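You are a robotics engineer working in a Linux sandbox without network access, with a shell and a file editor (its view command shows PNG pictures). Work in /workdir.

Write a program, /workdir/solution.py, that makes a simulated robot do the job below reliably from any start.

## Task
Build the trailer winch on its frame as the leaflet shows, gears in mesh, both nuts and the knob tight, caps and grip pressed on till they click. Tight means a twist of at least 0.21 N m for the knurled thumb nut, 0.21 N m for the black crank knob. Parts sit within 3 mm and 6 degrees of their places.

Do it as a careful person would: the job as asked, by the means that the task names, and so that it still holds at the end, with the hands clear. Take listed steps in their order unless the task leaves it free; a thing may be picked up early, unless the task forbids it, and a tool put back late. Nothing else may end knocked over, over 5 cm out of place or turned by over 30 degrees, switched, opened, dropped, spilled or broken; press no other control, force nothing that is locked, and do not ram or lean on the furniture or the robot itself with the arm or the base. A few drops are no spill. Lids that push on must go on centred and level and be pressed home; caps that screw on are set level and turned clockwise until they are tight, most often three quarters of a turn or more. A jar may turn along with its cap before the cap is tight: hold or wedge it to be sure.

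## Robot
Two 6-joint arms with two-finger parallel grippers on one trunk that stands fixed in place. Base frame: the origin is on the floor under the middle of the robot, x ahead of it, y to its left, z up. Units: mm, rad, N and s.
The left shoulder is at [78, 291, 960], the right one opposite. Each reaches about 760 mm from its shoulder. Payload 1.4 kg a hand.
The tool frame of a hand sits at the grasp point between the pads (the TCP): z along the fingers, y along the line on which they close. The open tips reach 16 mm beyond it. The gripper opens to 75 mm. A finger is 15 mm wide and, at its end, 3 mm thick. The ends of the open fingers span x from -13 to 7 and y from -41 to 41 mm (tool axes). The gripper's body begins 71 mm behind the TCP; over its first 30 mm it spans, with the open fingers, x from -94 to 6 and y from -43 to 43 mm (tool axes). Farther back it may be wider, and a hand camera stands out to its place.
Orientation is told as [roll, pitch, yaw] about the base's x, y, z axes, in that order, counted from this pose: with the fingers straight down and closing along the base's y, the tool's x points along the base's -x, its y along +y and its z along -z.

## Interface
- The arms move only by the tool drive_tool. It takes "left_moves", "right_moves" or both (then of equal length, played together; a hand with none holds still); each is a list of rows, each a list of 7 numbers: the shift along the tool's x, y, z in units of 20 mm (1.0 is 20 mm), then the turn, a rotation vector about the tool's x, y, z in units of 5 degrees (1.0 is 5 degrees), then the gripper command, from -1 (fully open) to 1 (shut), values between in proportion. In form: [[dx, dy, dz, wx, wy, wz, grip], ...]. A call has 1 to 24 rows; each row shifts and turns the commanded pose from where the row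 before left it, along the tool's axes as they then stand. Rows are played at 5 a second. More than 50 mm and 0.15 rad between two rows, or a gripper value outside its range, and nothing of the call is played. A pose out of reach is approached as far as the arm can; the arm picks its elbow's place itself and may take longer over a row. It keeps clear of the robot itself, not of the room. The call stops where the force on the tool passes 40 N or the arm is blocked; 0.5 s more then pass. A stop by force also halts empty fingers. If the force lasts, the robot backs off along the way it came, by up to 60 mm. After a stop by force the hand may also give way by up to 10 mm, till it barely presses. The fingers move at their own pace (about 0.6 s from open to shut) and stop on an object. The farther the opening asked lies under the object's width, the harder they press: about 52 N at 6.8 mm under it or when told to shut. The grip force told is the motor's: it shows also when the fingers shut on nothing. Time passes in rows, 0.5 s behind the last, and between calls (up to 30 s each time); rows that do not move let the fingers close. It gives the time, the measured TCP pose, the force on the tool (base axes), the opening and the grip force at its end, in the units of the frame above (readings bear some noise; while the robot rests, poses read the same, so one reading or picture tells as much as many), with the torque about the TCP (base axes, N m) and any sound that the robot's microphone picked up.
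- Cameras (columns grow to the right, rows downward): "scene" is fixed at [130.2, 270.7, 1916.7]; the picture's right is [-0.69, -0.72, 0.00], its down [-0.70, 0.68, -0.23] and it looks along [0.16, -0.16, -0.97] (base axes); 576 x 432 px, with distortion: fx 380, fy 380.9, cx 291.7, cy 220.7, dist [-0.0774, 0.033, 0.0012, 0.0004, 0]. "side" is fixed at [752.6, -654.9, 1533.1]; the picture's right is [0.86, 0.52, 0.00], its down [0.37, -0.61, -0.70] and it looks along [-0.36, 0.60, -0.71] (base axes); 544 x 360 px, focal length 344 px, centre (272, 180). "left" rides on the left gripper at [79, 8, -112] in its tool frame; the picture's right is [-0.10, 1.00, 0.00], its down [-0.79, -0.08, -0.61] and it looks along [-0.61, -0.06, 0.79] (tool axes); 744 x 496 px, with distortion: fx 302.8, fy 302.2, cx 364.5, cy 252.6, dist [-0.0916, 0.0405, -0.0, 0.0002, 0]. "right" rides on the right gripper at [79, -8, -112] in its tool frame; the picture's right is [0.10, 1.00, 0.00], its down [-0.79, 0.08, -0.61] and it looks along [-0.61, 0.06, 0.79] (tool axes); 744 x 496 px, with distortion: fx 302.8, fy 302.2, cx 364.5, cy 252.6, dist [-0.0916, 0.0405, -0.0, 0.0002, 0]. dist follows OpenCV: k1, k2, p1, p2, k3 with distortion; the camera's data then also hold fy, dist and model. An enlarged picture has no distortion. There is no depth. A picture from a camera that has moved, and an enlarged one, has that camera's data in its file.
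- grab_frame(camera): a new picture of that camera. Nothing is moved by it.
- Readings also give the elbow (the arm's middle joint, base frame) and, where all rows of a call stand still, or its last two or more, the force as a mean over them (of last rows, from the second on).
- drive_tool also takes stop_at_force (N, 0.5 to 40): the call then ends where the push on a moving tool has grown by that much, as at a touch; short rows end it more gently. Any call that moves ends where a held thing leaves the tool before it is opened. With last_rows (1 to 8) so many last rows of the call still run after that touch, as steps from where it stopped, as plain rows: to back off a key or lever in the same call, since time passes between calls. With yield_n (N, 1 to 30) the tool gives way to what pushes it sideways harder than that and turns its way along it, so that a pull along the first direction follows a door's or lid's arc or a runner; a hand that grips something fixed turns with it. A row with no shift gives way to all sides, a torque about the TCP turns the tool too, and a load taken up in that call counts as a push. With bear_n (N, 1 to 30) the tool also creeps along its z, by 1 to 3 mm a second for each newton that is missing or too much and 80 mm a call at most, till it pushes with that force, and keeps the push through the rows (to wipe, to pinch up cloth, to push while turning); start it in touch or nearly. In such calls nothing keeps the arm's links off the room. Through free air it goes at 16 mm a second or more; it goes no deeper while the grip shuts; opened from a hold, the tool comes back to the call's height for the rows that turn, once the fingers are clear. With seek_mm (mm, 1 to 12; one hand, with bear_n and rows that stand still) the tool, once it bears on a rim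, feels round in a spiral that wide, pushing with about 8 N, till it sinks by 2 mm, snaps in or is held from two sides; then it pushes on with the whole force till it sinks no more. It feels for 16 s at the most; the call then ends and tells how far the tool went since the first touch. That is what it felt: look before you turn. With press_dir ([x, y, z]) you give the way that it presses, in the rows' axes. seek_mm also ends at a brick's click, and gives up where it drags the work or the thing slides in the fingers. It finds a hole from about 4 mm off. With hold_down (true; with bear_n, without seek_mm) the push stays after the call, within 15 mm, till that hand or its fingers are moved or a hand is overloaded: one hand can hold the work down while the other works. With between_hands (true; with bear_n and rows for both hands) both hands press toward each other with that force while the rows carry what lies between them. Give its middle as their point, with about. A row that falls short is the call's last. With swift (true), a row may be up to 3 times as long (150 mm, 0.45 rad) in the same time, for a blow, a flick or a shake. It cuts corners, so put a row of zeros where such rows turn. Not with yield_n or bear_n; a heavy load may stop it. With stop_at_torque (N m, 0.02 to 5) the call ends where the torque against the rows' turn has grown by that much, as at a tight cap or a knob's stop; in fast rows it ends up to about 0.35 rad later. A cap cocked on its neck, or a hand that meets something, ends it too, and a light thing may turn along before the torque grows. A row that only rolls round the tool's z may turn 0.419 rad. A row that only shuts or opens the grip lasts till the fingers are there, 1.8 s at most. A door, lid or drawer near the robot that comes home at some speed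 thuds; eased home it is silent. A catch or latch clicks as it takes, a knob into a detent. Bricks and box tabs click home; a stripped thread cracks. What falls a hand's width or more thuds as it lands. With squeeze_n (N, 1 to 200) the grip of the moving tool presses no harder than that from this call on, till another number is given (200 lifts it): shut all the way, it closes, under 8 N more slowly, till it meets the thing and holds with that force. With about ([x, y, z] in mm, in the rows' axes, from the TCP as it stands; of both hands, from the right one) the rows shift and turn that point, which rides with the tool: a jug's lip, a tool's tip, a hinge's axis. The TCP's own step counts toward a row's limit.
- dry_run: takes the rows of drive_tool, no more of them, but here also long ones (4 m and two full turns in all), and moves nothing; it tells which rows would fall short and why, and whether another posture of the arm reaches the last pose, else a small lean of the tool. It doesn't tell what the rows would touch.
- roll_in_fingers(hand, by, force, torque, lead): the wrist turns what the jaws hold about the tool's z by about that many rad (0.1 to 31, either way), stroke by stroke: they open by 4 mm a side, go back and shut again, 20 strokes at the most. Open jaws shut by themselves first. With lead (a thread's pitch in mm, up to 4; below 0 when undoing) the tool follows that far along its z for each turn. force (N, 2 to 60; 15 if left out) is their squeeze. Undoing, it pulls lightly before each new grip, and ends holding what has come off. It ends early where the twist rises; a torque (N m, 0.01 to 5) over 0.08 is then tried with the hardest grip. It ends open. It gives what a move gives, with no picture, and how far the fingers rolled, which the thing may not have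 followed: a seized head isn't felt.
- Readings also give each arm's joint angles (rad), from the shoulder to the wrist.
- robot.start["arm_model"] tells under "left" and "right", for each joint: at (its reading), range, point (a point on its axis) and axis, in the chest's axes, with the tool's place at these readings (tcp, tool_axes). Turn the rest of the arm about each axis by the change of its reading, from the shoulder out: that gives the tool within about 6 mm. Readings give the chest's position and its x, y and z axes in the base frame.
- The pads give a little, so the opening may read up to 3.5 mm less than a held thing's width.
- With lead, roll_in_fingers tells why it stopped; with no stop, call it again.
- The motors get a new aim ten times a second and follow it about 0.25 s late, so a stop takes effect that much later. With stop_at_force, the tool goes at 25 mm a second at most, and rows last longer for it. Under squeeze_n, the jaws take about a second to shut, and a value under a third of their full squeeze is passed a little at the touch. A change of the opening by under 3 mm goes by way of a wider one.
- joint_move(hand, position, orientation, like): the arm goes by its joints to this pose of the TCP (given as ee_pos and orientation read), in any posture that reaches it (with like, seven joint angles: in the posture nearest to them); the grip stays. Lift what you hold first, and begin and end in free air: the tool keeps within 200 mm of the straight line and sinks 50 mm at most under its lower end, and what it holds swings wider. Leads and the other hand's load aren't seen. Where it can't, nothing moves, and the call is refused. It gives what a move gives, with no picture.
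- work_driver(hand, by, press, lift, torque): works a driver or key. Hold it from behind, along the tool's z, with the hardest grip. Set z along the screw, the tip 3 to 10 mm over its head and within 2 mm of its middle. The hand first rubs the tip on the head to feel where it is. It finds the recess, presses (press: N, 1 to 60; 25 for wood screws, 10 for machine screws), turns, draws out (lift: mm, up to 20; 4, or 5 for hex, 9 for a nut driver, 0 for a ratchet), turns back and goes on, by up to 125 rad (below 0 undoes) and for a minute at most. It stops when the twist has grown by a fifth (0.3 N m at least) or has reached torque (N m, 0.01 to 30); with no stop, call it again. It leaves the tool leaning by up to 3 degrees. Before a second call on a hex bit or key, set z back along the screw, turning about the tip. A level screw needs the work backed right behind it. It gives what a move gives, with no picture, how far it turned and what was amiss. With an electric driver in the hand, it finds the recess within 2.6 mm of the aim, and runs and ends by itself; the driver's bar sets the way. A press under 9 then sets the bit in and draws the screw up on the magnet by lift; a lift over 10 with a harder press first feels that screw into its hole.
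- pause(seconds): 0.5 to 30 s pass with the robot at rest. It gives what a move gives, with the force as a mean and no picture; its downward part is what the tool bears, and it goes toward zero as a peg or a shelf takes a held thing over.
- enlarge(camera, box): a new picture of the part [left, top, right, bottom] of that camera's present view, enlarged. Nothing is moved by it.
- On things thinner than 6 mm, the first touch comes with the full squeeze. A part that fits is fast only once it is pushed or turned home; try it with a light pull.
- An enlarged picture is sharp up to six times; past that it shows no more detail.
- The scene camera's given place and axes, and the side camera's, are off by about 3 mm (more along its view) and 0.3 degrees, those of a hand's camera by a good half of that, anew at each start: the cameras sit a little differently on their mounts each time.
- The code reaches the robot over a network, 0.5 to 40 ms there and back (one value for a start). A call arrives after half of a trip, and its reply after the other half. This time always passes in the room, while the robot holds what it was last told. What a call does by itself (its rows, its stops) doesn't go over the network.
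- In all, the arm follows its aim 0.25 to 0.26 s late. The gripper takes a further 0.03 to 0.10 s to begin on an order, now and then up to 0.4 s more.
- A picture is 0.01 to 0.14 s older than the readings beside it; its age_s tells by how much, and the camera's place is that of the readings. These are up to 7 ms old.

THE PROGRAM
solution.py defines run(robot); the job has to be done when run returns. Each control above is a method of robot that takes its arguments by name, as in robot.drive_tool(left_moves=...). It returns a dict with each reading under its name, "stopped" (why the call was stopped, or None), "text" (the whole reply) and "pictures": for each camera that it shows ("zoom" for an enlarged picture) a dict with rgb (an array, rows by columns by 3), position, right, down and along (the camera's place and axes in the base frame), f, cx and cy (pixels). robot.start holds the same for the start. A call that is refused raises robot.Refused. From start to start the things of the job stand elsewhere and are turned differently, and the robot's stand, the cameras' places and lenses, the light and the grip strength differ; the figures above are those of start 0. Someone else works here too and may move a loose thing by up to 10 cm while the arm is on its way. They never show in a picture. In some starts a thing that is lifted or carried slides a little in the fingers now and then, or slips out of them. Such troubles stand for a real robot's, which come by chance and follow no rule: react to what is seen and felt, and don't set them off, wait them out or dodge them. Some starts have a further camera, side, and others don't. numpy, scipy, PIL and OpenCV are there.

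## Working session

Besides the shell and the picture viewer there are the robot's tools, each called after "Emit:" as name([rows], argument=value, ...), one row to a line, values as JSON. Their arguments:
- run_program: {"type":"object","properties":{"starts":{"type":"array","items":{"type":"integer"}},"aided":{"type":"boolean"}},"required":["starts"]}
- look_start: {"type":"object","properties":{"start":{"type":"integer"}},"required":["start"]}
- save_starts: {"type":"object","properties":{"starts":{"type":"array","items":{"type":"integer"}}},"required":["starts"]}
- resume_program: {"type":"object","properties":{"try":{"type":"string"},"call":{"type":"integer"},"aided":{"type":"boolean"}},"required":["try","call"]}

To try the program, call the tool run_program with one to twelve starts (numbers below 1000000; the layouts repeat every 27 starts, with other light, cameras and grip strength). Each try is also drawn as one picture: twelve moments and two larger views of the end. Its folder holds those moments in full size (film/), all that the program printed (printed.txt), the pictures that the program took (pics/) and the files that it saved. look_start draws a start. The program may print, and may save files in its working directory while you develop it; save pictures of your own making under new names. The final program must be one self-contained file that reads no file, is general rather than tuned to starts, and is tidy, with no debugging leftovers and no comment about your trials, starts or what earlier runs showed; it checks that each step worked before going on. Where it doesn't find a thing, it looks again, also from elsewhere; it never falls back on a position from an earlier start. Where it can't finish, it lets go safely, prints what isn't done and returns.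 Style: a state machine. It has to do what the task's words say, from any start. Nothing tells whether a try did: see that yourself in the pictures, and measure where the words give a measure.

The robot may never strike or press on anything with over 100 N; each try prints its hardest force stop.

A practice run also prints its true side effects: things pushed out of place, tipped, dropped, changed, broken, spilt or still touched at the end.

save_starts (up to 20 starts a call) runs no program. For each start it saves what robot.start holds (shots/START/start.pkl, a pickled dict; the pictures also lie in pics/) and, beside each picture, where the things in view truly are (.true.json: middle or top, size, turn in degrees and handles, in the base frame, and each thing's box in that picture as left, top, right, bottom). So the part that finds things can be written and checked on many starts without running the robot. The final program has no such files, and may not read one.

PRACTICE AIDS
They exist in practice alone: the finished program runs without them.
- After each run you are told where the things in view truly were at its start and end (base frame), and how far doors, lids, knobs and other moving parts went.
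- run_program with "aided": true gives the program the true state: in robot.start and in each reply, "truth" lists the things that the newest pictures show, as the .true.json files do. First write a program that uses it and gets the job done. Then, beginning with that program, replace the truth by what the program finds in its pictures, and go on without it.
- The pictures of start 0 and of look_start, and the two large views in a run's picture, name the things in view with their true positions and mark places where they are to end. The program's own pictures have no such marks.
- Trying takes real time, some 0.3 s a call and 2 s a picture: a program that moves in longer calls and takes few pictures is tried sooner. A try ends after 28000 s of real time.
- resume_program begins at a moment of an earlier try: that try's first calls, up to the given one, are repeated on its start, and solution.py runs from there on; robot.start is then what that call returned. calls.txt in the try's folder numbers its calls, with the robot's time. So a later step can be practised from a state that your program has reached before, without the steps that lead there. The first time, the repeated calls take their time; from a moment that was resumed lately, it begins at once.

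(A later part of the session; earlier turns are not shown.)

```bash
cd /workdir; cat src/h_scene.py src/i_routes.py
```

```text
from g_arm import *

# ------------------------------------------------------------------- scene

FOOT_HEIGHTS = {"frame": FRAME_HEIGHT, "plate": 14.0, "washer": 19.0, "shaft": 4.0}
PAIRS = ("washer", "nut", "tube")
FINEST = 4.5    # pixels to a mm; finer pictures show more than the shapes know of
ENOUGH = 0.2    # the support from which a thing counts as seen


def standing_doubt(kind, shift):
    """The doubt about a thing that stands upright within about that shift of its place."""
    turn = shift / np.ptp(SHAPES[kind].bounds[:, 0]) if kind in PERIODS else 1e-3
    return spread(shift, shift, 0.15, 0.001, 0.001, turn)


def corners_of(thing):
    return apply(thing.pose, list(itertools.product(*thing.shape.bounds.T)))


def sight_floor(view, points):
    """A pivot on the line of sight to these points, and the errors that one picture leaves there."""
    centre = points.mean(0)
    sight = centre - view.camera[:3, 3]
    across = unit(np.cross(view.camera[:3, 1], sight))
    pivot = pose(centre, np.c_[across, np.cross(unit(sight), across), unit(sight)])
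    size = np.sqrt(np.mean(norm(points - centre) ** 2))
    error = np.hypot(0.12, 0.25 * norm(sight) / view.focal[0])
    return pivot, spread(1, 1, 0.7 * norm(sight) / size, 1.5 / size, 1.5 / size, 1 / size) * error ** 2


class Scene:
    """What is known of the bench and the arms, and the looking that keeps it true."""

    def __init__(self, robot):
        self.robot = robot
        self.tracker = Tracker()
        self.arms = [Arm(robot, hand, self.tracker) for hand in SIDES]
        self.arms[1].partner, self.arms[0].partner = self.arms
        self.things = []
        self.leaflet = self.corners = None

    def all(self, *kinds):
        return [thing for thing in self.things if thing.kind in kinds]

    def one(self, kind):
        return self.all(kind)[0]

    def add(self, thing, doubt):
        self.things.append(thing)
        self.tracker.enter(thing, doubt)

    def obstacles(self, *left_out):
        fixed = [self.leaflet, Thing("trunk", np.eye(4))]
        return [thing for thing in self.things + fixed if thing and thing not in left_out]

    def screens(self):
        """All that may hide something from a camera."""
        return self.things + [piece for arm in self.arms for piece in arm.gripper()]

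    # -- the camera overhead

    def overhead(self):
        whole = View(self.robot.grab_frame(camera="scene")["pictures"]["scene"])
        ground = np.mgrid[200:841:20, -560:801:20, 740:801:60].reshape(3, -1).T
        at = whole.pixels(ground)
        at, size = at[whole.inside(at, 0)], whole.size // 4
        low, tiles = np.floor(at.min(0)), []
        for cell in np.unique((at - low) // (size - 4), axis=0):
            corner = np.clip(low + cell * (size - 4) - 2, 0, whole.size - size)
            tiles.append(self.enlarge("scene", np.r_[corner, corner + size]))
        return overhead_map(whole, tiles)

    def enlarge(self, camera, box):
        reply = self.robot.enlarge(camera=camera, box=[int(edge) for edge in box])
        return View(reply["pictures"]["zoom"])

    def survey(self):
        """Finds all that is not built in or held; tells which kinds are missing."""
        view = self.overhead()
        free, self.corners, self.leaflet = find_bench(view)
        loose = [t for t in self.all(*MARKS) if t.carrier is None and t.kind not in ("frame", "block")]
        missing = []
        for thing in self.all(*MARKS, "shaft"):
            if thing not in loose:
                cover(view, free, thing)
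        for kind in MARKS:
            known = [thing for thing in loose if thing.kind == kind]
            wanted = 1 + (kind in PAIRS) - len(self.all(kind)) + len(known)
            found = find(view, kind, free, BENCH_Z + FOOT_HEIGHTS.get(kind, 0), wanted) if wanted else []
            for thing in found:
                cover(view, free, thing)
            self.renew(known, found)
            missing += [kind] * (wanted - len(found))
        if not self.all("stand") and not {"washer", "plate", "block"} & set(missing):
            self.add_holders()
        return missing

    def renew(self, known, found):
        """Puts the things found in the place of those known, the nearest for each."""
        for new in found:
            thing = min(known, key=lambda old: norm(old.at - new.at), default=new)
            if thing is new:
                self.things.append(thing)
            else:
                known.remove(thing)
            thing.local = new.local
            self.tracker.enter(thing, standing_doubt(thing.kind, 1.5))
        for thing in known:
            self.things.remove(thing)

    def add_holders(self):
        """Adds what follows from the things found: the holders, and the shaft in its block."""
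        a, b = (washer.at for washer in self.all("washer"))
        stand = upright(*(a + b)[:2] / 2, BENCH_Z, bearing(a - b))
        self.add(Thing("stand", stand), standing_doubt("stand", 1.5))
        rack = raised(self.one("plate").pose, -FOOT_HEIGHTS["plate"])
        self.add(Thing("rack", rack), standing_doubt("rack", 2.0))
        shaft = Thing("shaft", pose(UP * FOOT_HEIGHTS["shaft"]), self.one("block"))
        self.add(shaft, spread(0.4, 0.4, 0.3, 0.01, 0.01, 0.01))

    # -- the cameras on the hands

    def picture(self, arm, points=None):
        """A hand's picture, enlarged round these points; and its camera's pose on the eye."""
        view, lens = None, arm.lens
        arm.rest()
        arm.partner.rest()
        if points is not None:
            at = lens.lens(apply(inv(arm.eye.pose @ arm.mount), points)).clip(0, lens.size)
            half = lens.size * np.clip(((np.ptp(at, axis=0) + 16) / lens.size).max(), 1 / 6, 1) / 2
            middle = np.clip((at.min(0) + at.max(0)) / 2, half, lens.size - half)
            if half[0] < 0.35 * lens.size[0]:
                view = self.enlarge(arm.hand, np.r_[middle - half, middle + half])
        view = view or View(self.robot.grab_frame(camera=arm.hand)["pictures"][arm.hand])
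        arm.observe(view.camera @ inv(arm.mount))
        view.eye, view.mount = arm.eye, arm.mount
        if points is not None:
            view.shrink(FINEST * norm(np.mean(points, 0) - self.aimed(view).camera[:3, 3]) / view.focal[0])
        view.screens = [t for t in self.screens() if t.kind != "palm" or norm(t.at - arm.at) > 1]
        return self.aimed(view)

    @staticmethod
    def aimed(view):
        view.camera = view.eye.pose @ view.mount
        return view

    def match(self, view, things, extra=None):
        """Fits the things, as one body, to the picture. Gives the support and what to accept."""
        points, ways, _ = self.aimed(view).edges_of(things, view.screens)
        if len(points) < 12:
            return 0.0, None
        pivot, floor = sight_floor(view, points)
        slopes = np.mean([self.tracker.slopes(thing, view.eye, pivot) for thing in things], 0)
        doubt = self.tracker.expect(slopes) + floor * len(things)
        if extra is not None:
            carry = adjoint(inv(pivot) @ things[0].pose)
            doubt = doubt + carry @ extra @ carry.T
        fit = align(view, points, ways, pivot, doubt, search(view, points, ways, pivot, doubt))
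        oddness = fit.step @ np.linalg.solve(doubt, fit.step)
        note("   fit", [t.kind for t in things][:2], len(points), "sup %.2f odd %.1f" % (fit.support, oddness),
             fit.step * (1, 1, 1, 57.3, 57.3, 57.3), "wide" if extra is not None else "")
        return fit.support - 0.002 * oddness, (slopes, fit.step, doubt, fit.spread)

    def sight(self, view, thing, extra=None):
        """Updates on the thing if it shows; `extra` is how far it may have moved unnoticed."""
        support, finding = self.match(view, [thing])
        if extra is not None:
            wider, other = self.match(view, [thing], extra)
            if wider > max(ENOUGH, 1.12 * support + 0.02):
                self.tracker.loosen(thing, extra)
                self.tracker.accept(*other)
                self.tracker.loosen(thing, extra / 16)
                support, finding = self.match(view, [thing])
        if support > ENOUGH:
            self.tracker.accept(*finding)
        return support

    def find_turn(self, view, thing):
        """Turns the thing's model about its axis until it fits the picture best."""
        period, start = PERIODS[thing.kind], thing.pose
        count = int(period / (12 * DEG)) + 1
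        self.tracker.loosen(thing, spread(0, 0, 0, 0, 0, period / count / 3))
        tries = []
        for yaw in np.arange(count) * period / count:
            self.tracker.hand_over(thing, thing.carrier, start @ pose(axes=rz(wrap(yaw, period))))
            tries.append((self.match(view, [thing])[0], thing.pose))
        self.tracker.hand_over(thing, thing.carrier, max(tries, key=lambda t: t[0])[1])

    def look_at(self, arm, thing, extra=None, any_turn=False):
        view = self.picture(arm, corners_of(thing))
        if any_turn:
            self.find_turn(view, thing)
        support = self.sight(view, thing, extra)
        show(self.aimed(view), [thing])  # DEV
        return support > ENOUGH

    def look_around(self, arm, together=False):
        """Takes the arm's bearings from all that stands in its wide view."""
        view = self.picture(arm)
        standing = [t for t in self.things if t.carrier is None and t.kind not in ("rack", "shaft")]
        if together:
            support, finding = self.match(view, standing)
            if support > 0.5 * ENOUGH:
                self.tracker.accept(*finding)
        owner = self.aimed(view).edges_of(standing, view.screens)[2]
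        counts = np.bincount(owner, minlength=len(standing))
        supports = {standing[i]: self.sight(view, standing[i]) for i in np.argsort(-counts) if counts[i] > 30}
        show(self.aimed(view), standing)  # DEV
        return supports

    def look_at_fingers(self, arm):
        """Learns how the camera sits on its hand."""
        fingers = arm.gripper()[:2]
        edges = [(apply(f.pose, f.shape.rims[:, 0]), f.shape.rims[:, 1] @ f.pose[:3, :3].T) for f in fingers]
        points, ways = (np.vstack(part) for part in zip(*edges))
        view = self.picture(arm, points)
        pivot, floor = sight_floor(view, points)
        slopes = self.tracker.slopes(arm, arm.eye, pivot)
        doubt = self.tracker.expect(slopes) + floor
        fit = align(view, points, ways, pivot, doubt, search(view, points, ways, pivot, doubt))
        note("fingers", arm.hand, fit.support, fit.step)
        if fit.support > ENOUGH:
            self.tracker.accept(slopes, fit.step, doubt, fit.spread)
from h_scene import *


# ------------------------------------------------------ clearance and routes

def skin(shape, stride):
    """Points all over a shape's solids."""
    def ticks(low, high):
        return np.linspace(low, high, int((high - low) / stride) + 2)

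    points = []
    for box in shape.boxes:
        grid = np.array(list(itertools.product(*map(ticks, box[:3], box[3:]))))
        points.append(grid[np.any((grid == box[:3]) | (grid == box[3:]), 1)])
    for x, y, radius, foot, top in shape.rods:
        rim = polar(radius, ticks(0, 2 * np.pi * radius) / radius, (x, y))
        points.append([(*p, z) for p in rim for z in ticks(foot, top)])
    return np.vstack(points)


def finger_skin():
    points = []
    for z in (16, 12, 8, 3, -3, -10, -17, -25, -33, -42, -52, -66):
        back, thick = (np.interp(-z, -FINGER[:, 0], FINGER[:, k]) for k in (1, 2))
        for x in np.linspace(back, 7, int((7 - back) / 7) + 3):
            points += [(x, y, z) for y in np.linspace(0, thick, 2 + int(thick / 8) * (x in (back, 7)))]
    return np.array(points)


FINGER_SKIN = finger_skin()
PALM_SKIN = skin(SHAPES["palm"], 11)
# The joint that each ball rides on (6 is the tool), its centre there, and its radius.
ARM_BALLS = np.array([
    *((1, 0, 0, z, 52) for z in range(60, 241, 60)),
    *((2, 0, 0, z, 52) for z in range(0, 251, 50)), (3, -66, 0, 80, 38), (5, 0, 0, 0, 42),
    (5, 0, 0, 50, 40), *((6, x, y, -72, 26) for x in (-78, -12) for y in (-46, 0, 46)),
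    (6, 86, 0, -123, 30), (6, 40, 0, -115, 26), *((6, x, y, z, 22) for x, z in ((-22, -30), (0, 0))
                                                  for y in (-28, 28))])
ARMS_APART = 15.0
PARKED = np.array([1.5, 0.05, 1.68, 1.4, 0, 0])


@functools.cache
def part_skin(kind):
    return skin(SHAPES[kind], 8)


def gripper_skin(width):
    finger = FINGER_SKIN + (0, width / 2, 0)
    return np.vstack([finger, finger * (1, -1, 1), PALM_SKIN])


def clearance(points, things, horizon=40.0):
    """The least distance between the points and the things, if it is under the horizon."""
    least = horizon
    for thing in things:
        local = apply(inv(thing.pose), points)
        low, high = thing.shape.bounds
        reach = max(least, 0)
        near = local[np.all((local > low - reach) & (local < high + reach), 1)]
        if len(near):
            least = min(least, thing.shape.distance(near).min())
    return least


def balls(frames):
    """Balls, as centre and radius, that hold the forearm, the wrist and the gripper."""
    joints = frames[ARM_BALLS[:, 0]]
    centres = np.einsum("nij,nj->ni", joints[:, :3, :3], ARM_BALLS[:, 1:4]) + joints[:, :3, 3]
    return np.c_[centres, ARM_BALLS[:, 4]]


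def gap_between(a, b):
    return (cdist(a[:, :3], b[:, :3]) - a[:, 3:] - b[:, 3]).min()


def swept(arm, path):
    """The balls that the arm fills on its way: truly, and, far aside, as the robot reckons."""
    aside = raised(arm.foot, 5000)
    return np.vstack([balls(frames) for q in path for frames in (arm.frames(q), aside @ chain(q))])


def partner_balls(arm):
    other = arm.partner
    out = swept(other, [other.q])
    if other.held:
        load = apply(other.held.pose, part_skin(other.held.kind))[::5]
        out = np.vstack([out, np.c_[load, np.zeros(len(load))]])
    return out


def column(arm, tool, height):
    """The joints along the way straight up from a pose."""
    count = int(height / 25) + 1
    path = [arm.solve_near(raised(tool, height * k / count), 0.6) for k in range(1, count + 1)]
    return [q for q in path if q is not None] if height else []


def sweep(a, b):
    """Joint angles from one posture to another, in rows that start and end gently."""
    frames = [chain(q)[-1] for q in np.linspace(a, b, 5)]
    steps = np.array([step_of(inv(p) @ q) for p, q in itertools.pairwise(frames)])
    count = int(4 * max(norm(steps[:, :3]).max() / 38, norm(steps[:, 3:]).max() / 0.13)) + 1
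    shares = (np.arange(count + 1) + 0.5).clip(max=count) / count
    return list(a + (b - a) * shares[:, None])


def plan_route(scene, arm, goal):
    """A way up, across and down to these joint angles."""
    cloud = gripper_skin(max(arm.width, arm.opening))[::3]
    if arm.held:
        cloud = np.vstack([cloud, apply(arm.held.local, part_skin(arm.held.kind))])
    things = scene.obstacles(arm.held)
    start, end = arm.pose, arm.frames(goal)[-1]

    def room(q):
        points = apply(arm.frames(q)[-1], cloud)
        return min(clearance(points, things), points[:, 2].min() - BENCH_Z)

    choices = []
    for level in (0, *range(810, 1100, 35)):
        up = [arm.q, *column(arm, start, max(level - start[2, 3], 0))]
        down = [goal, *column(arm, end, max(level - end[2, 3], 0))]
        across = sweep(up[-1], down[-1])
        checked = np.linspace(up[-1], down[-1], 2 * len(across))
        wanted = min(22.0, 4 + norm(start[:3, 3] - end[:3, 3]) / 4 + 100 * norm(goal - arm.q))
        choices.append((min(map(room, checked)), up[1:] + across + down[-2::-1]))
        if choices[-1][0] >= wanted:
            break
    note("  route", arm.hand, np.round([c[0] for c in choices]))
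    return max(choices, key=lambda choice: choice[0])[1]


def parked(arm):
    return PARKED * (arm.side, 1, 1, 1, 1, 1)


def make_way(scene, arm, keep_off):
    """Draws the arm back toward its parking place until it is clear of these balls."""
    if gap_between(swept(arm, [arm.q]), keep_off) > ARMS_APART:
        return
    other = partner_balls(arm)
    away = unit((arm.at - arm.partner.at) * (1, 1, 0))
    if gap_between(swept(arm, plan_route(scene, arm, parked(arm))), other) < 5:
        arm.slide(shifted(arm.pose, 50 * away + 30 * UP), 25)
    path = plan_route(scene, arm, parked(arm))
    clear = [gap_between(swept(arm, [q]), keep_off) > ARMS_APART + 20 for q in path[:-1]] + [True]
    note("  make way", arm.hand, clear.index(True) + 1, "of", len(path))
    arm.follow(path[:clear.index(True) + 1])


def travel(scene, arm, goal, then=()):
    """Takes the arm to these joint angles; the other one makes way for that and for what follows."""
    arm.anchor()
    path = plan_route(scene, arm, goal)
    make_way(scene, arm.partner, swept(arm, [*path, *then]))
    arm.follow(path)
```

```bash
cd /workdir; cat src/j_plans.py src/k_steps.py
```

```text
from i_routes import *


# ------------------------------------------------------------------- plans

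@dataclass(frozen=True)
class Hold:
    """A way to take a part: where the fingertips go, its width there, and the hand's headings."""
    tips: tuple
    width: float
    headings: range = range(0, 360, 15)
    short: float = 0.0        # by how much the pads stay short of the part's middle
    makeshift: bool = False   # it only serves to bring the part nearer


HOLDS = {
    "washer": [Hold((0, 0, -4.5), 32)],
    "drum": [Hold((0, 0, 24), 54)],
    "cheek": [Hold((0, 0, 3.8), 25.7)],
    "shaft": [Hold((0, 0, 80), 14, range(0, 360, 12))],
    "ring": [Hold((0, 0, 2), 35, range(15, 360, 30))],
    "pawl": [Hold((0, 0, 2), 18, range(0, 360, 180)), Hold((-13, 0, 2), 44, range(90, 360, 180))],
    "yellow cap": [Hold((0, 0, 2.5), 16)],
    "tube": [Hold((0, 0, 48), 19)],
    "plate": [Hold((0, 0, -5), 48, range(0, 360, 180))],
    "bush": [Hold((0, 0, 4.5), 28)],
    "nut": [Hold((0, 0, 4), 30)],
    "blue cap": [Hold((0, 0, 3), 23)],
    "crank": [Hold((58, 0, 2), 23, range(0, 360, 180)), Hold((*CRANK_PIN, 20), 10, makeshift=True),
              Hold((*CRANK_PIN, 30), 10, short=3, makeshift=True)],
    "knob": [Hold((0, 0, 4), 33)],
    "grip": [Hold((0, 0, 42), 27)],
}
for small in ("cheek", "ring", "yellow cap", "bush", "nut", "blue cap", "knob"):
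    HOLDS[small] += [Hold(full.tips, full.width, short=3 + share * full.width, makeshift=True)
                     for full in HOLDS[small] for share in (0.1, 0.2, 0.3)]
TILTS = (-20, -10, 0, 10, 20, 30, 35, 40, 45, 49, 52, 57, 62)
WEIGHTS = dict(drum=4.7, cheek=1.0, shaft=1.7, tube=0.8, plate=2.5, crank=2.6, ring=0.5, nut=0.5)    # N
ELBOW_ROOM = 18.0    # how much wider than a part the fingers open to take it


@dataclass(eq=False)
class Grasp:
    arm: Arm
    hold: Hold
    tilt: float
    tool: np.ndarray    # the tool's pose on the part

    @property
    def opening(self):
        return min(self.hold.width + ELBOW_ROOM, FULL_OPENING)


@dataclass
class Move:
    """Take a part with this grasp and bring it to that pose."""
    grasp: Grasp
    target: np.ndarray
    cost: float
    final: bool


def tool_at(tips, heading, tilt, short=0.0):
    """The tool's pose with its lowest corner at that height and its pads on that upright."""
    axes = tool_axes(heading, tilt)
    offset = axes @ (np.clip(1 + 5 * tilt, -4, 6), 0, 16)
    offset[2] = min(axes[2] @ (x, 0, 16) for x in (-5, 7))
    return pose(tips - offset - rz(heading)[:, 0] * short, axes)


def grasps_of(scene, kind):
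    return [Grasp(arm, hold, tilt * DEG, tool_at(hold.tips, heading * DEG, tilt * DEG, hold.short))
            for arm in scene.arms for hold in HOLDS[kind] for heading in hold.headings
            for tilt in TILTS if tilt > 45 or not hold.short]


def strain(arm, *tools):
    """A cost that grows as the joints come near their limits at any of these poses."""
    cost = 0.0
    for tool in tools:
        q = arm.solve(tool)
        if q is None:
            return np.inf
        near = max(0.0, 1 - leeway(q) / 0.15) ** 2 + max(0.0, 1 - (q[2] - JOINT_LOW[2]) / 0.4) ** 2
        cost = max(cost, 3 * near + 0.15 * (q[4] ** 2 + 0.3 * q[5] ** 2))
    return cost


def room_for(tool, width, things):
    """How clear the gripper is of the bench and the things, but for what is under its very tips."""
    points = apply(tool, gripper_skin(width))
    tips = points[:len(FINGER_SKIN), 2].min()
    points[:-len(PALM_SKIN), 2] = np.maximum(points[:-len(PALM_SKIN), 2], tips + 4)
    return min(clearance(points, things, 15.0), points[-len(PALM_SKIN):, 2].min() - BENCH_Z + 5)


def crowding(room):
    return 8 / room - 8 / 15 if room > 1.5 else np.inf


def neighbours(scene, point, *left_out):
    return [t for t in scene.obstacles(*left_out) if t.shape.distance(apply(inv(t.pose), [point]))[0] < 220]


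def drop_height(tool, width, things, depth):
    """How far above its seat a part must be let go to keep the gripper clear; and the room there."""
    heights = np.linspace(depth, 0, int(depth / 9) + 3)
    lowest, least = np.inf, 15.0
    for height in heights:
        room = min(room_for(raised(tool, height), width + spare, things) for spare in (0, 7))
        if room < 3:
            break
        lowest, least = height, min(least, room)
    return lowest, least


def cost_table(poses, grasps, cost):
    """The cost of each grasp at each pose; tool poses that come up again are reckoned once."""
    known, table = {}, np.zeros((len(poses), len(grasps)))
    tools = np.array(poses)[:, None] @ np.array([grasp.tool for grasp in grasps])
    keys = tools.round(2) + 0.0
    for i, j in np.ndindex(table.shape):
        key = grasps[j].arm, keys[i, j].tobytes()
        if key not in known:
            known[key] = cost(grasps[j], tools[i, j])
        table[i, j] = known[key]
    return table


def free_spots(scene, thing, toward):
    """Poses on the open bench at which to set the thing down on its way to that point."""
    others = scene.obstacles(thing)
    grid = np.mgrid[260:640:20, -460:560:20, BENCH_Z + 5:BENCH_Z + 6].reshape(3, -1).T
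    rim = scene.corners.astype(np.float32)
    room = np.min([t.shape.distance(apply(inv(t.pose), grid)) for t in others]
                  + [[cv2.pointPolygonTest(rim, point[:2], True) for point in grid]], 0)
    feet = [min((arm.foot[:2, 3] for arm in scene.arms), key=lambda foot: norm(foot - end[:2]))
            for end in (thing.at, toward)]
    both = [arm.foot[:2, 3] for arm in scene.arms]
    tips, poses = np.multiply(HOLDS[thing.kind][0].tips, (1, 1, 0)), []
    merits = [np.minimum(room, 65) - 0.15 * np.maximum(cdist(grid[:, :2], pair).max(1), 400)
              for pair in (feet, both)]
    for merit in merits * 4:
        spot = grid[np.argmax(np.where(room > 30, merit, -np.inf))]
        room[norm(grid - spot) < 65] = 0
        for yaw in np.arange(0, 360, 15) * DEG:
            place = upright(*spot[:2], BENCH_Z, yaw) @ pose(-tips)
            points = apply(place, part_skin(thing.kind))
            if clearance(points, others, 16) > 15 and all(
                    cv2.pointPolygonTest(rim, point[:2], True) > 15 for point in points[::5]):
                poses.append(place)
    return poses


def plan_move(scene, thing, seats, depth, drop_cost, tilt_cost, seat_costs=0.0):
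    """The best way to bring the thing to one of its seats, or on its way there."""
    grasps = grasps_of(scene, thing.kind)
    tilts = np.array([grasp.tilt for grasp in grasps]) ** 2
    around = functools.cache(lambda x, y: neighbours(scene, (x, y, BENCH_Z + 30), thing))

    def standing(grasp, tool):
        cost = strain(grasp.arm, tool)
        if cost == np.inf:
            return cost
        things = around(*tool[:2, 3] // 40 * 40 + 20)
        room = min(room_for(raised(tool, h), grasp.opening, things) for h in (0, 30))
        return cost + crowding(room) + 0.7 * grasp.hold.makeshift + (grasp.hold.short / 6) ** 2

    def seated(grasp, tool):
        cost = np.inf if grasp.hold.makeshift else strain(grasp.arm, raised(tool, depth + 8), tool)
        if cost == np.inf:
            return cost
        drop, room = drop_height(tool, grasp.hold.width, around(*seats[0][:2, 3]), depth)
        return cost + drop * drop_cost + 0.5 * crowding(room) if drop < depth else np.inf

    take = cost_table([thing.pose], grasps, standing)[0]
    put = cost_table(seats, grasps, seated) + tilt_cost * tilts + np.reshape(seat_costs, (-1, 1))
    seat, best = np.unravel_index(np.argmin(take + put), put.shape)
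    move = Move(grasps[best], seats[seat], (take + put).min(), True)
    note("plan", thing.kind, "take %.1f put %.1f direct %.1f" % (take.min(), put.min(), move.cost))
    detour = 2.5
    if move.cost > take.min() + put.min() + detour + 0.5 and thing.kind not in FOOT_HEIGHTS:
        spots = free_spots(scene, thing, seats[0][:3, 3])
        there = cost_table(spots, grasps, standing)
        total = take + 0.5 * tilts + there + (there + put.min(0)).min(1)[:, None] + detour
        spot, best = np.unravel_index(np.argmin(total), total.shape)
        if total.min() < move.cost:
            move = Move(grasps[best], spots[spot], total.min(), False)
    note("  ->", move.grasp.arm.hand, "tilt %.0f cost %.1f" % (move.grasp.tilt / DEG, move.cost), move.final,
         "heading %.0f %.0f" % tuple(bearing(-(p @ move.grasp.tool)[:, 0]) / DEG for p in (thing.pose, move.target)),
         thing.at, move.target[:3, 3])
    return move


def vantage(scene, arm, points, screens, keep_off, other_eye=None):
    """A way to where the arm sees these points well, across the other eye's line."""
    centre = points.mean(0)
    things = scene.obstacles()
    screens = [t for t in screens if norm(t.at - centre) < 260]
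    cloud = gripper_skin(FULL_OPENING)[::4]

    def promise(q):
        sight = centre - (arm.frames(q)[-1] @ arm.mount)[:3, 3]
        across = 1 if other_eye is None else norm(np.cross(unit(sight), unit(centre - other_eye)))
        return across / (norm(sight) + 150)

    def share(q):
        frames = arm.frames(q)
        camera, gripper = frames[-1] @ arm.mount, apply(frames[-1], cloud)
        if (gap_between(swept(arm, [q]), keep_off) < ARMS_APART + 10 or gripper[:, 2].min() < BENCH_Z + 35
                or clearance(gripper, things) < 25
                or not arm.lens.inside(arm.lens.lens(apply(inv(camera), centre)), 40)):
            return 0.0
        hidden = [t.shape.hides(apply(inv(t.pose), points), apply(inv(t.pose), camera[:3, 3]), 0)
                  for t in screens + arm.gripper(frames[-1], FULL_OPENING)[:2]]
        return (1 - np.any(hidden, 0).mean()) ** 2

    options, straight = [], bearing(centre - arm.foot[:3, 3])
    for turn, dip, distance, off_axis in itertools.product(
            np.arange(-75, 76, 15) * DEG, np.array([15, 27, 42]) * DEG,
            (190, 240, 300, 370, 450, 550), np.array([15, 45]) * DEG):
        axes = tool_axes(straight + turn, np.pi / 2 - dip - off_axis)
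        eye = centre - distance * (rz(straight + turn) @ ry(dip))[:, 0]
        options.append(arm.solve(pose(eye - axes @ arm.mount[:3, 3], axes)))
    best, merit = None, 1.25 * promise(arm.q) * share(arm.q)
    for q in sorted((q for q in options if q is not None and leeway(q) > 0.12), key=promise, reverse=True):
        if promise(q) <= merit:
            break
        value = promise(q) * share(q)
        if value > 1.03 * merit:
            path = plan_route(scene, arm, q)
            if gap_between(swept(arm, path), partner_balls(arm)) > ARMS_APART and arm.allows(path):
                best, merit = path, value
    note("  vantage", arm.hand, "moves" if best is not None else "stays", "%.2f" % (merit * 400))
    return best
from j_plans import *


# ------------------------------------------------------------- the leaflet

@dataclass(frozen=True)
class Step:
    kind: str
    guide: str          # the thing whose pin or hole it goes on
    at: tuple           # that pin's place on the guide
    seat: float         # the height of the part's foot on the guide when it is home
    mouth: float        # and where it first meets the pin
    fix: str = ""       # how it is made fast
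    drop_cost: float = 0.02

    @property
    def depth(self):
        return self.mouth - self.seat


STEPS = (
    Step("washer", "frame", AXLE, 0, 83.5),
    Step("drum", "frame", AXLE, 1.5, 83.5, drop_cost=0.2),
    Step("cheek", "frame", AXLE, 53.5, 83.5),
    Step("washer", "frame", AXLE, 65.5, 83.5),
    Step("shaft", "frame", BEARING, -15.4, 0, drop_cost=1),
    Step("ring", "shaft", (0, 0), 26, 130, drop_cost=0.05),
    Step("pawl", "frame", PAWL_POST, 12, 29.6, drop_cost=0.2),
    Step("yellow cap", "frame", PAWL_POST, 22, 29.6, "press", 1),
    Step("tube", "frame", LEFT_STUD, 0, 84.7),
    Step("tube", "frame", RIGHT_STUD, 0, 84.7),
    Step("plate", "frame", (0, 0), 70, 84.7, drop_cost=0.5),
    Step("bush", "shaft", (0, 0), 85.7, 130, drop_cost=0.1),
    Step("nut", "frame", LEFT_STUD, 74, 84.7, "screw", 0.3),
    Step("nut", "frame", RIGHT_STUD, 74, 84.7, "screw", 0.3),
    Step("blue cap", "frame", AXLE, 74, 83.5, "press", 0.3),
    Step("crank", "shaft", (0, 0), 110, 130, drop_cost=0.5),
    Step("knob", "shaft", (0, 0), 120, 130, "screw", 0.3),
    Step("grip", "crank", CRANK_PIN, 10, 50, "press", 1),
)
PAWL_YAW = 2.5 * DEG


def seat_of(scene, step, yaw=0.0):
    return scene.one(step.guide).pose @ upright(*step.at, step.seat, yaw)


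def meshing_yaw(scene):
    """A turn of the shaft on the frame at which its teeth fall between the drum's."""
    drum = yaw_of(inv(scene.one("frame").pose) @ scene.one("drum").pose)
    return wrap(-4 * drum, 36 * DEG)


def seat_yaws(scene, step):
    """The turns on its guide in which the part may sit, and what speaks against each."""
    if step.kind == "shaft":
        yaws = meshing_yaw(scene) + np.arange(0, 360, 36) * DEG
        return yaws, 3 * np.abs(wrap(yaws, 60 * DEG))
    if step.kind == "crank":
        shaft = yaw_of(inv(scene.one("frame").pose) @ scene.one("shaft").pose)
        return [wrap(shaft, 60 * DEG) - shaft], 0.0
    fixed = {"pawl": [PAWL_YAW], "plate": [0.0], "ring": np.arange(0, 360, 60) * DEG}
    return fixed.get(step.kind, np.arange(0, 360, 15) * DEG), 0.0


def plan_step(scene, step, thing):
    yaws, costs = seat_yaws(scene, step)
    return plan_move(scene, thing, [seat_of(scene, step, yaw) for yaw in yaws], step.depth,
                     step.drop_cost, 2.5 if step.fix else 1.0, costs)
```

```bash
cd /workdir; cat src/l_skills.py
```

```text
from k_steps import *

# ------------------------------------------------------------------ skills

SQUEEZE = 30


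def slid(thing):
    """How far a held thing may have slid and rolled between the pads."""
    carry = adjoint(inv(thing.local) @ pose((0, 0, 10)))
    return carry @ spread(2.5, 0.5, 2.5, 0.03, 0.08, 0.03) @ carry.T + spread(0, 0, 0, 0, 0, 0.06)


def headroom(scene, thing, place):
    """How far above that place the thing is clear of all that stands close by."""
    outline = apply(place, part_skin(thing.kind))[::4] * (1, 1, 0)
    outline = np.vstack([outline, np.c_[circle(25, place[:2, 3])[::8], np.zeros(12)]])
    things = neighbours(scene, place[:3, 3], thing, scene.leaflet)
    for height in range(160, 0, -10):
        if clearance(outline + UP * (place[2, 3] + height), things) < 12:
            return height + 10
    return 10


def reach_over(scene, arm, tool, height):
    """Brings the tool above that pose, with the way down to it free."""
    goal = arm.reach(raised(tool, height))
    travel(scene, arm, goal, np.linspace(goal, arm.reach(tool), 4))


def watch(scene, arm, thing, extra):
    if not scene.look_at(arm, thing, extra) and not scene.look_at(arm, thing, 5 * extra):
        raise Lost(f"the {thing.kind} is not in sight")


def close_on(scene, thing, grasp, extra):
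    """Grips the thing where it stands."""
    arm = grasp.arm
    arm.opening = grasp.opening
    hover = max(thing.shape.height - grasp.tool[2, 3] + 38, 30)
    reach_over(scene, arm, thing.pose @ grasp.tool, hover)
    watch(scene, arm, thing, extra)
    arm.slide(raised(thing.pose @ grasp.tool, 5))
    watch(scene, arm, thing, extra / 4)
    goal = thing.pose @ grasp.tool
    arm.settle(goal, above=5, within=1.3)
    arm.sink(arm.at[2] - goal[2, 3])
    note("  take err", apply(inv(goal), arm.at))
    arm.grip(0, SQUEEZE)
    note("  width", arm.width, "of", grasp.hold.width, apply(inv(goal), arm.at))
    if abs(arm.width + 1 - grasp.hold.width) > 4.5:
        raise Lost(f"the fingers missed the {thing.kind}")


def take(scene, thing, grasp):
    arm = grasp.arm
    close_on(scene, thing, grasp, standing_doubt(thing.kind, 3) + spread(0, 0, 1, 0, 0, 0))
    height = 25 if thing.carrier is None else headroom(scene, thing, thing.pose)
    attach(scene, arm, thing, grasp)
    arm.slide(raised(arm.pose, height), 6)
    watch(scene, arm, thing, slid(thing))


def attach(scene, arm, thing, grasp):
    """Notes that the pads have centred the thing between them and carry it."""
    tracker = scene.tracker
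    tracker.hand_over(thing, arm)
    between_pads = thing.pose @ grasp.tool
    carry = adjoint(grasp.tool)
    tracker.loosen(thing, carry @ spread(0.5, 2, 0.5, 0.02, 0.015, 0.02) @ carry.T)
    tracker.measure(tracker.slopes(thing, arm, between_pads)[1:2],
                    -apply(inv(arm.pose), between_pads[:3, 3])[1:2], spread(0.4))
    arm.held = thing
    arm.load = WEIGHTS.get(thing.kind, 0.2), apply(thing.local, thing.shape.bounds.mean(0))


def let_go(scene, arm, carrier, spare=10.0):
    arm.unload(carrier)
    arm.aim = arm.q
    arm.grip(arm.width + spare)


def set_down(scene, arm, place):
    thing = arm.held
    reach_over(scene, arm, place @ inv(thing.local), 25)
    scene.look_around(arm)
    scene.look_at(arm, thing, slid(thing))
    goal = place @ inv(thing.local)
    arm.slide(raised(goal, 5))
    arm.sink(arm.at[2] - goal[2, 3] + 1)
    let_go(scene, arm, None, ELBOW_ROOM)
    thing.local = upright(*thing.at[:2], place[2, 3], yaw_of(thing.pose))
    scene.tracker.enter(thing, standing_doubt(thing.kind, 1.5))
    arm.slide(raised(arm.pose, thing.shape.height + 15))


def back_off(scene, arm):
    """After a mishap: opens a hand that carries nothing, and raises the hand clear."""
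    arm.aim = arm.q
    with contextlib.suppress(Stopped, Lost):
        arm.grip(0 if arm.held else arm.opening or arm.width + 14, arm.squeeze)
    if arm.at[2] < 930:
        path = arm.line(raised(arm.pose, min(960 - arm.at[2], 110 if arm.held else 60)), 10)
        with contextlib.suppress(Stopped, Lost):
            arm.follow(path)


def push_till_click(arm, tool, point, forces):
    """Pushes a point of the tool down toward that pose, harder and harder; tells whether something clicked."""
    clicks = arm.clicks
    for force in forces:
        with arm.bearing(force, point):
            arm.play([arm.reach(raised(tool, -1))] * 3)
        note("  push", force, arm.clicks - clicks, arm.at - tool[:3, 3], arm.force)
        if arm.clicks > clicks or arm.at[2] < tool[2, 3] - 6:
            break
    arm.play([arm.q] * 2)
    return arm.clicks > clicks


class Fitting:
    """Puts the part in one hand on its pin while the other hand's camera looks on."""

    def __init__(self, scene, arm, step, target):
        self.scene, self.arm, self.step, self.thing = scene, arm, step, arm.held
        self.helper, self.guide = arm.partner, scene.one(step.guide)
        self.yaw = yaw_of(inv(self.guide.pose) @ target)
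        self.clicks = arm.clicks
        self.over = max(headroom(scene, self.thing, self.place(0)), step.depth + 15)

    def place(self, height):
        return seat_of(self.scene, self.step, self.yaw) @ pose(UP * height)

    def tool(self, height):
        return self.place(height) @ inv(self.thing.local)

    @property
    def height(self):
        return apply(inv(self.place(0)), self.thing.at)[2]

    @property
    def aside(self):
        return norm(apply(inv(self.place(0)), self.thing.at)[:2])

    @property
    def clicked(self):
        return self.arm.clicks > self.clicks

    def approach(self):
        scene, arm = self.scene, self.arm
        reach_over(scene, arm, self.tool(0), self.over)
        mouth = self.tool(self.step.depth + 4)
        radius = min(self.thing.shape.bounds[1, 1], 14)
        points = apply(self.place(self.step.depth),
                       [(*p, z) for r, z in ((4, -3), (radius, 5), (radius, 14)) for p in circle(r)[::9]])
        keep_off = swept(arm, [arm.reach(self.tool(h)) for h in (0, self.over / 2, self.over + 20)])
        screens = [t for t in scene.things if t not in (self.thing, self.guide)] + arm.gripper(mouth)
        path = vantage(scene, self.helper, points, screens, keep_off, (mouth @ arm.mount)[:3, 3])
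        self.helper.opening = FULL_OPENING
        if path:
            self.helper.follow(path)
        elif self.helper.width < FULL_OPENING - 5:
            self.helper.grip(FULL_OPENING)

    def look(self, *arms):
        """Sees the part and the top of its pin in the same pictures."""
        scene, seen = self.scene, False
        for arm in arms:
            pin = apply(self.place(self.step.depth), list(itertools.product((-12, 12), (-12, 12), (-25, 5))))
            view = scene.picture(arm, np.vstack([pin, corners_of(self.thing)]))
            for fixed in dict.fromkeys([scene.one("frame"), self.guide]):
                scene.sight(view, fixed)
            seen |= scene.sight(view, self.thing, slid(self.thing)) > ENOUGH
            show(scene.aimed(view), [self.thing, self.guide])  # DEV
        note("  off", step_of(inv(self.place(self.step.depth)) @ self.thing.pose) * (1, 1, 1, 57.3, 57.3, 57.3), "sd",
             np.sqrt(np.diag(scene.tracker.expect(scene.tracker.slopes(self.thing, self.guide, self.thing.pose))))[:3])
        if not seen:
            watch(scene, self.arm, self.thing, 3 * slid(self.thing))

    def line_up(self):
        arm, depth = self.arm, self.step.depth
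        self.look(arm)
        arm.slide(self.tool(depth + 7))
        for _ in range(3):
            before = self.thing.local
            self.look(self.helper, arm)
            arm.settle(self.tool(depth - 1), self.thing.local[:3, 3], above=6)
            if distance_between(before, self.thing.local, 50) < 3:
                break

    def report(self, tag):  # DEV
        note("  " + tag, step_of(inv(self.place(0)) @ self.thing.pose) * (1, 1, 1, 57.3, 57.3, 57.3),  # DEV
             self.arm.force, self.arm.width)  # DEV

    def enter(self):
        """Sinks onto the top of the pin; tells whether the part has caught it."""
        arm, depth = self.arm, self.step.depth
        self.report("lined up")  # DEV
        arm.sink(self.height - depth + 5.5, 3)
        self.report("sunk")  # DEV
        if self.height > depth - 3 or self.step.fix == "screw":
            with arm.bearing(3, self.thing.local[:3, 3]):
                arm.shiver(arm.reach(self.tool(self.height - 1)), 6)
            self.report("nudged")  # DEV
        if self.height < depth - 4 and self.aside < 2.5 and not self.step.fix:
            return True
        self.look(self.helper, arm)
        return self.aside < (1.8 if self.height > depth - 3 else 3.0)

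    def stir(self, radius, twist):
        """Leans on the part and stirs it, so that it finds its way down."""
        arm, path, low = self.arm, [], self.place(self.height - 8)
        for angle in np.arange(13) * np.pi / 3:
            stir = upright(*polar(radius * min(1, 0.5 + angle / 8), angle), 0, twist * np.sin(angle / 2))
            path.append(arm.reach(low @ stir @ inv(self.thing.local)))
        arm.follow([*path, arm.reach(low @ inv(self.thing.local))])

    def lower(self, height, slack):
        """Goes down to that height over the seat; tells whether it got within the slack of it."""
        twist = 4 * DEG if self.thing.kind in ("shaft", "crank", "ring") else 0.0
        self.arm.slide(self.tool(height - 1.5), 7)
        self.report("lowered")  # DEV
        for radius in (0, 1.5, 3.0):
            if self.height < height + slack:
                break
            if radius:
                self.stir(radius, twist * radius)
            if self.height > height + 8:
                self.arm.slide(self.tool(max(height, self.height - 25)), 7)
            self.arm.shiver(self.arm.reach(self.tool(max(height - 3, self.height - 12))), 6)
            self.report("wiggled")  # DEV
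        return self.height < height + slack and self.aside < 4.5

    def insert(self):
        """Tells whether the part went down as far as the gripper can follow it."""
        arm, depth = self.arm, self.step.depth
        things = neighbours(self.scene, self.place(0)[:3, 3], self.thing)
        drop = min(drop_height(self.tool(0), arm.width, things, depth)[0], max(depth - 6, 0))
        note("  drop", drop)
        if not self.enter():
            return False
        if self.step.fix == "screw":
            return self.height < depth + 1
        if depth - drop > 20 and not self.lower(depth - 12, 7):
            return False
        if self.step.fix != "press":
            return self.lower(drop, min(3 + drop, 7))
        if not self.lower(0, min(depth - 2, 8)):
            return False
        if not self.clicked:
            push_till_click(arm, self.tool(0), self.thing.local[:3, 3], (5, 10, 15, 20))
        return True

    def release(self):
        let_go(self.scene, self.arm, self.guide)
        self.arm.slide(raised(self.arm.pose, max(self.over - self.height, 25)))

    def check(self):
        """Looks where the part has come to rest; tells whether it is on its pin."""
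        scene, thing = self.scene, self.thing
        fell = np.clip(self.height, 0, 25)
        yaw = yaw_of(inv(self.guide.pose) @ thing.pose)
        thing.carrier, thing.local = self.guide, upright(*self.step.at, self.step.seat, yaw)
        scene.tracker.enter(thing, spread(0.4, 0.4, 0.7, 0.01, 0.01, 0.03))
        extra = spread(0.3, 0.3, 3 + fell / 2.5, 0.03, 0.03, 0.1)
        seen = [scene.look_at(arm, thing, extra, thing.kind == "drum") for arm in (self.arm, self.helper)]
        self.report("CHECK " + thing.kind + str(seen))  # DEV
        return any(seen)
```

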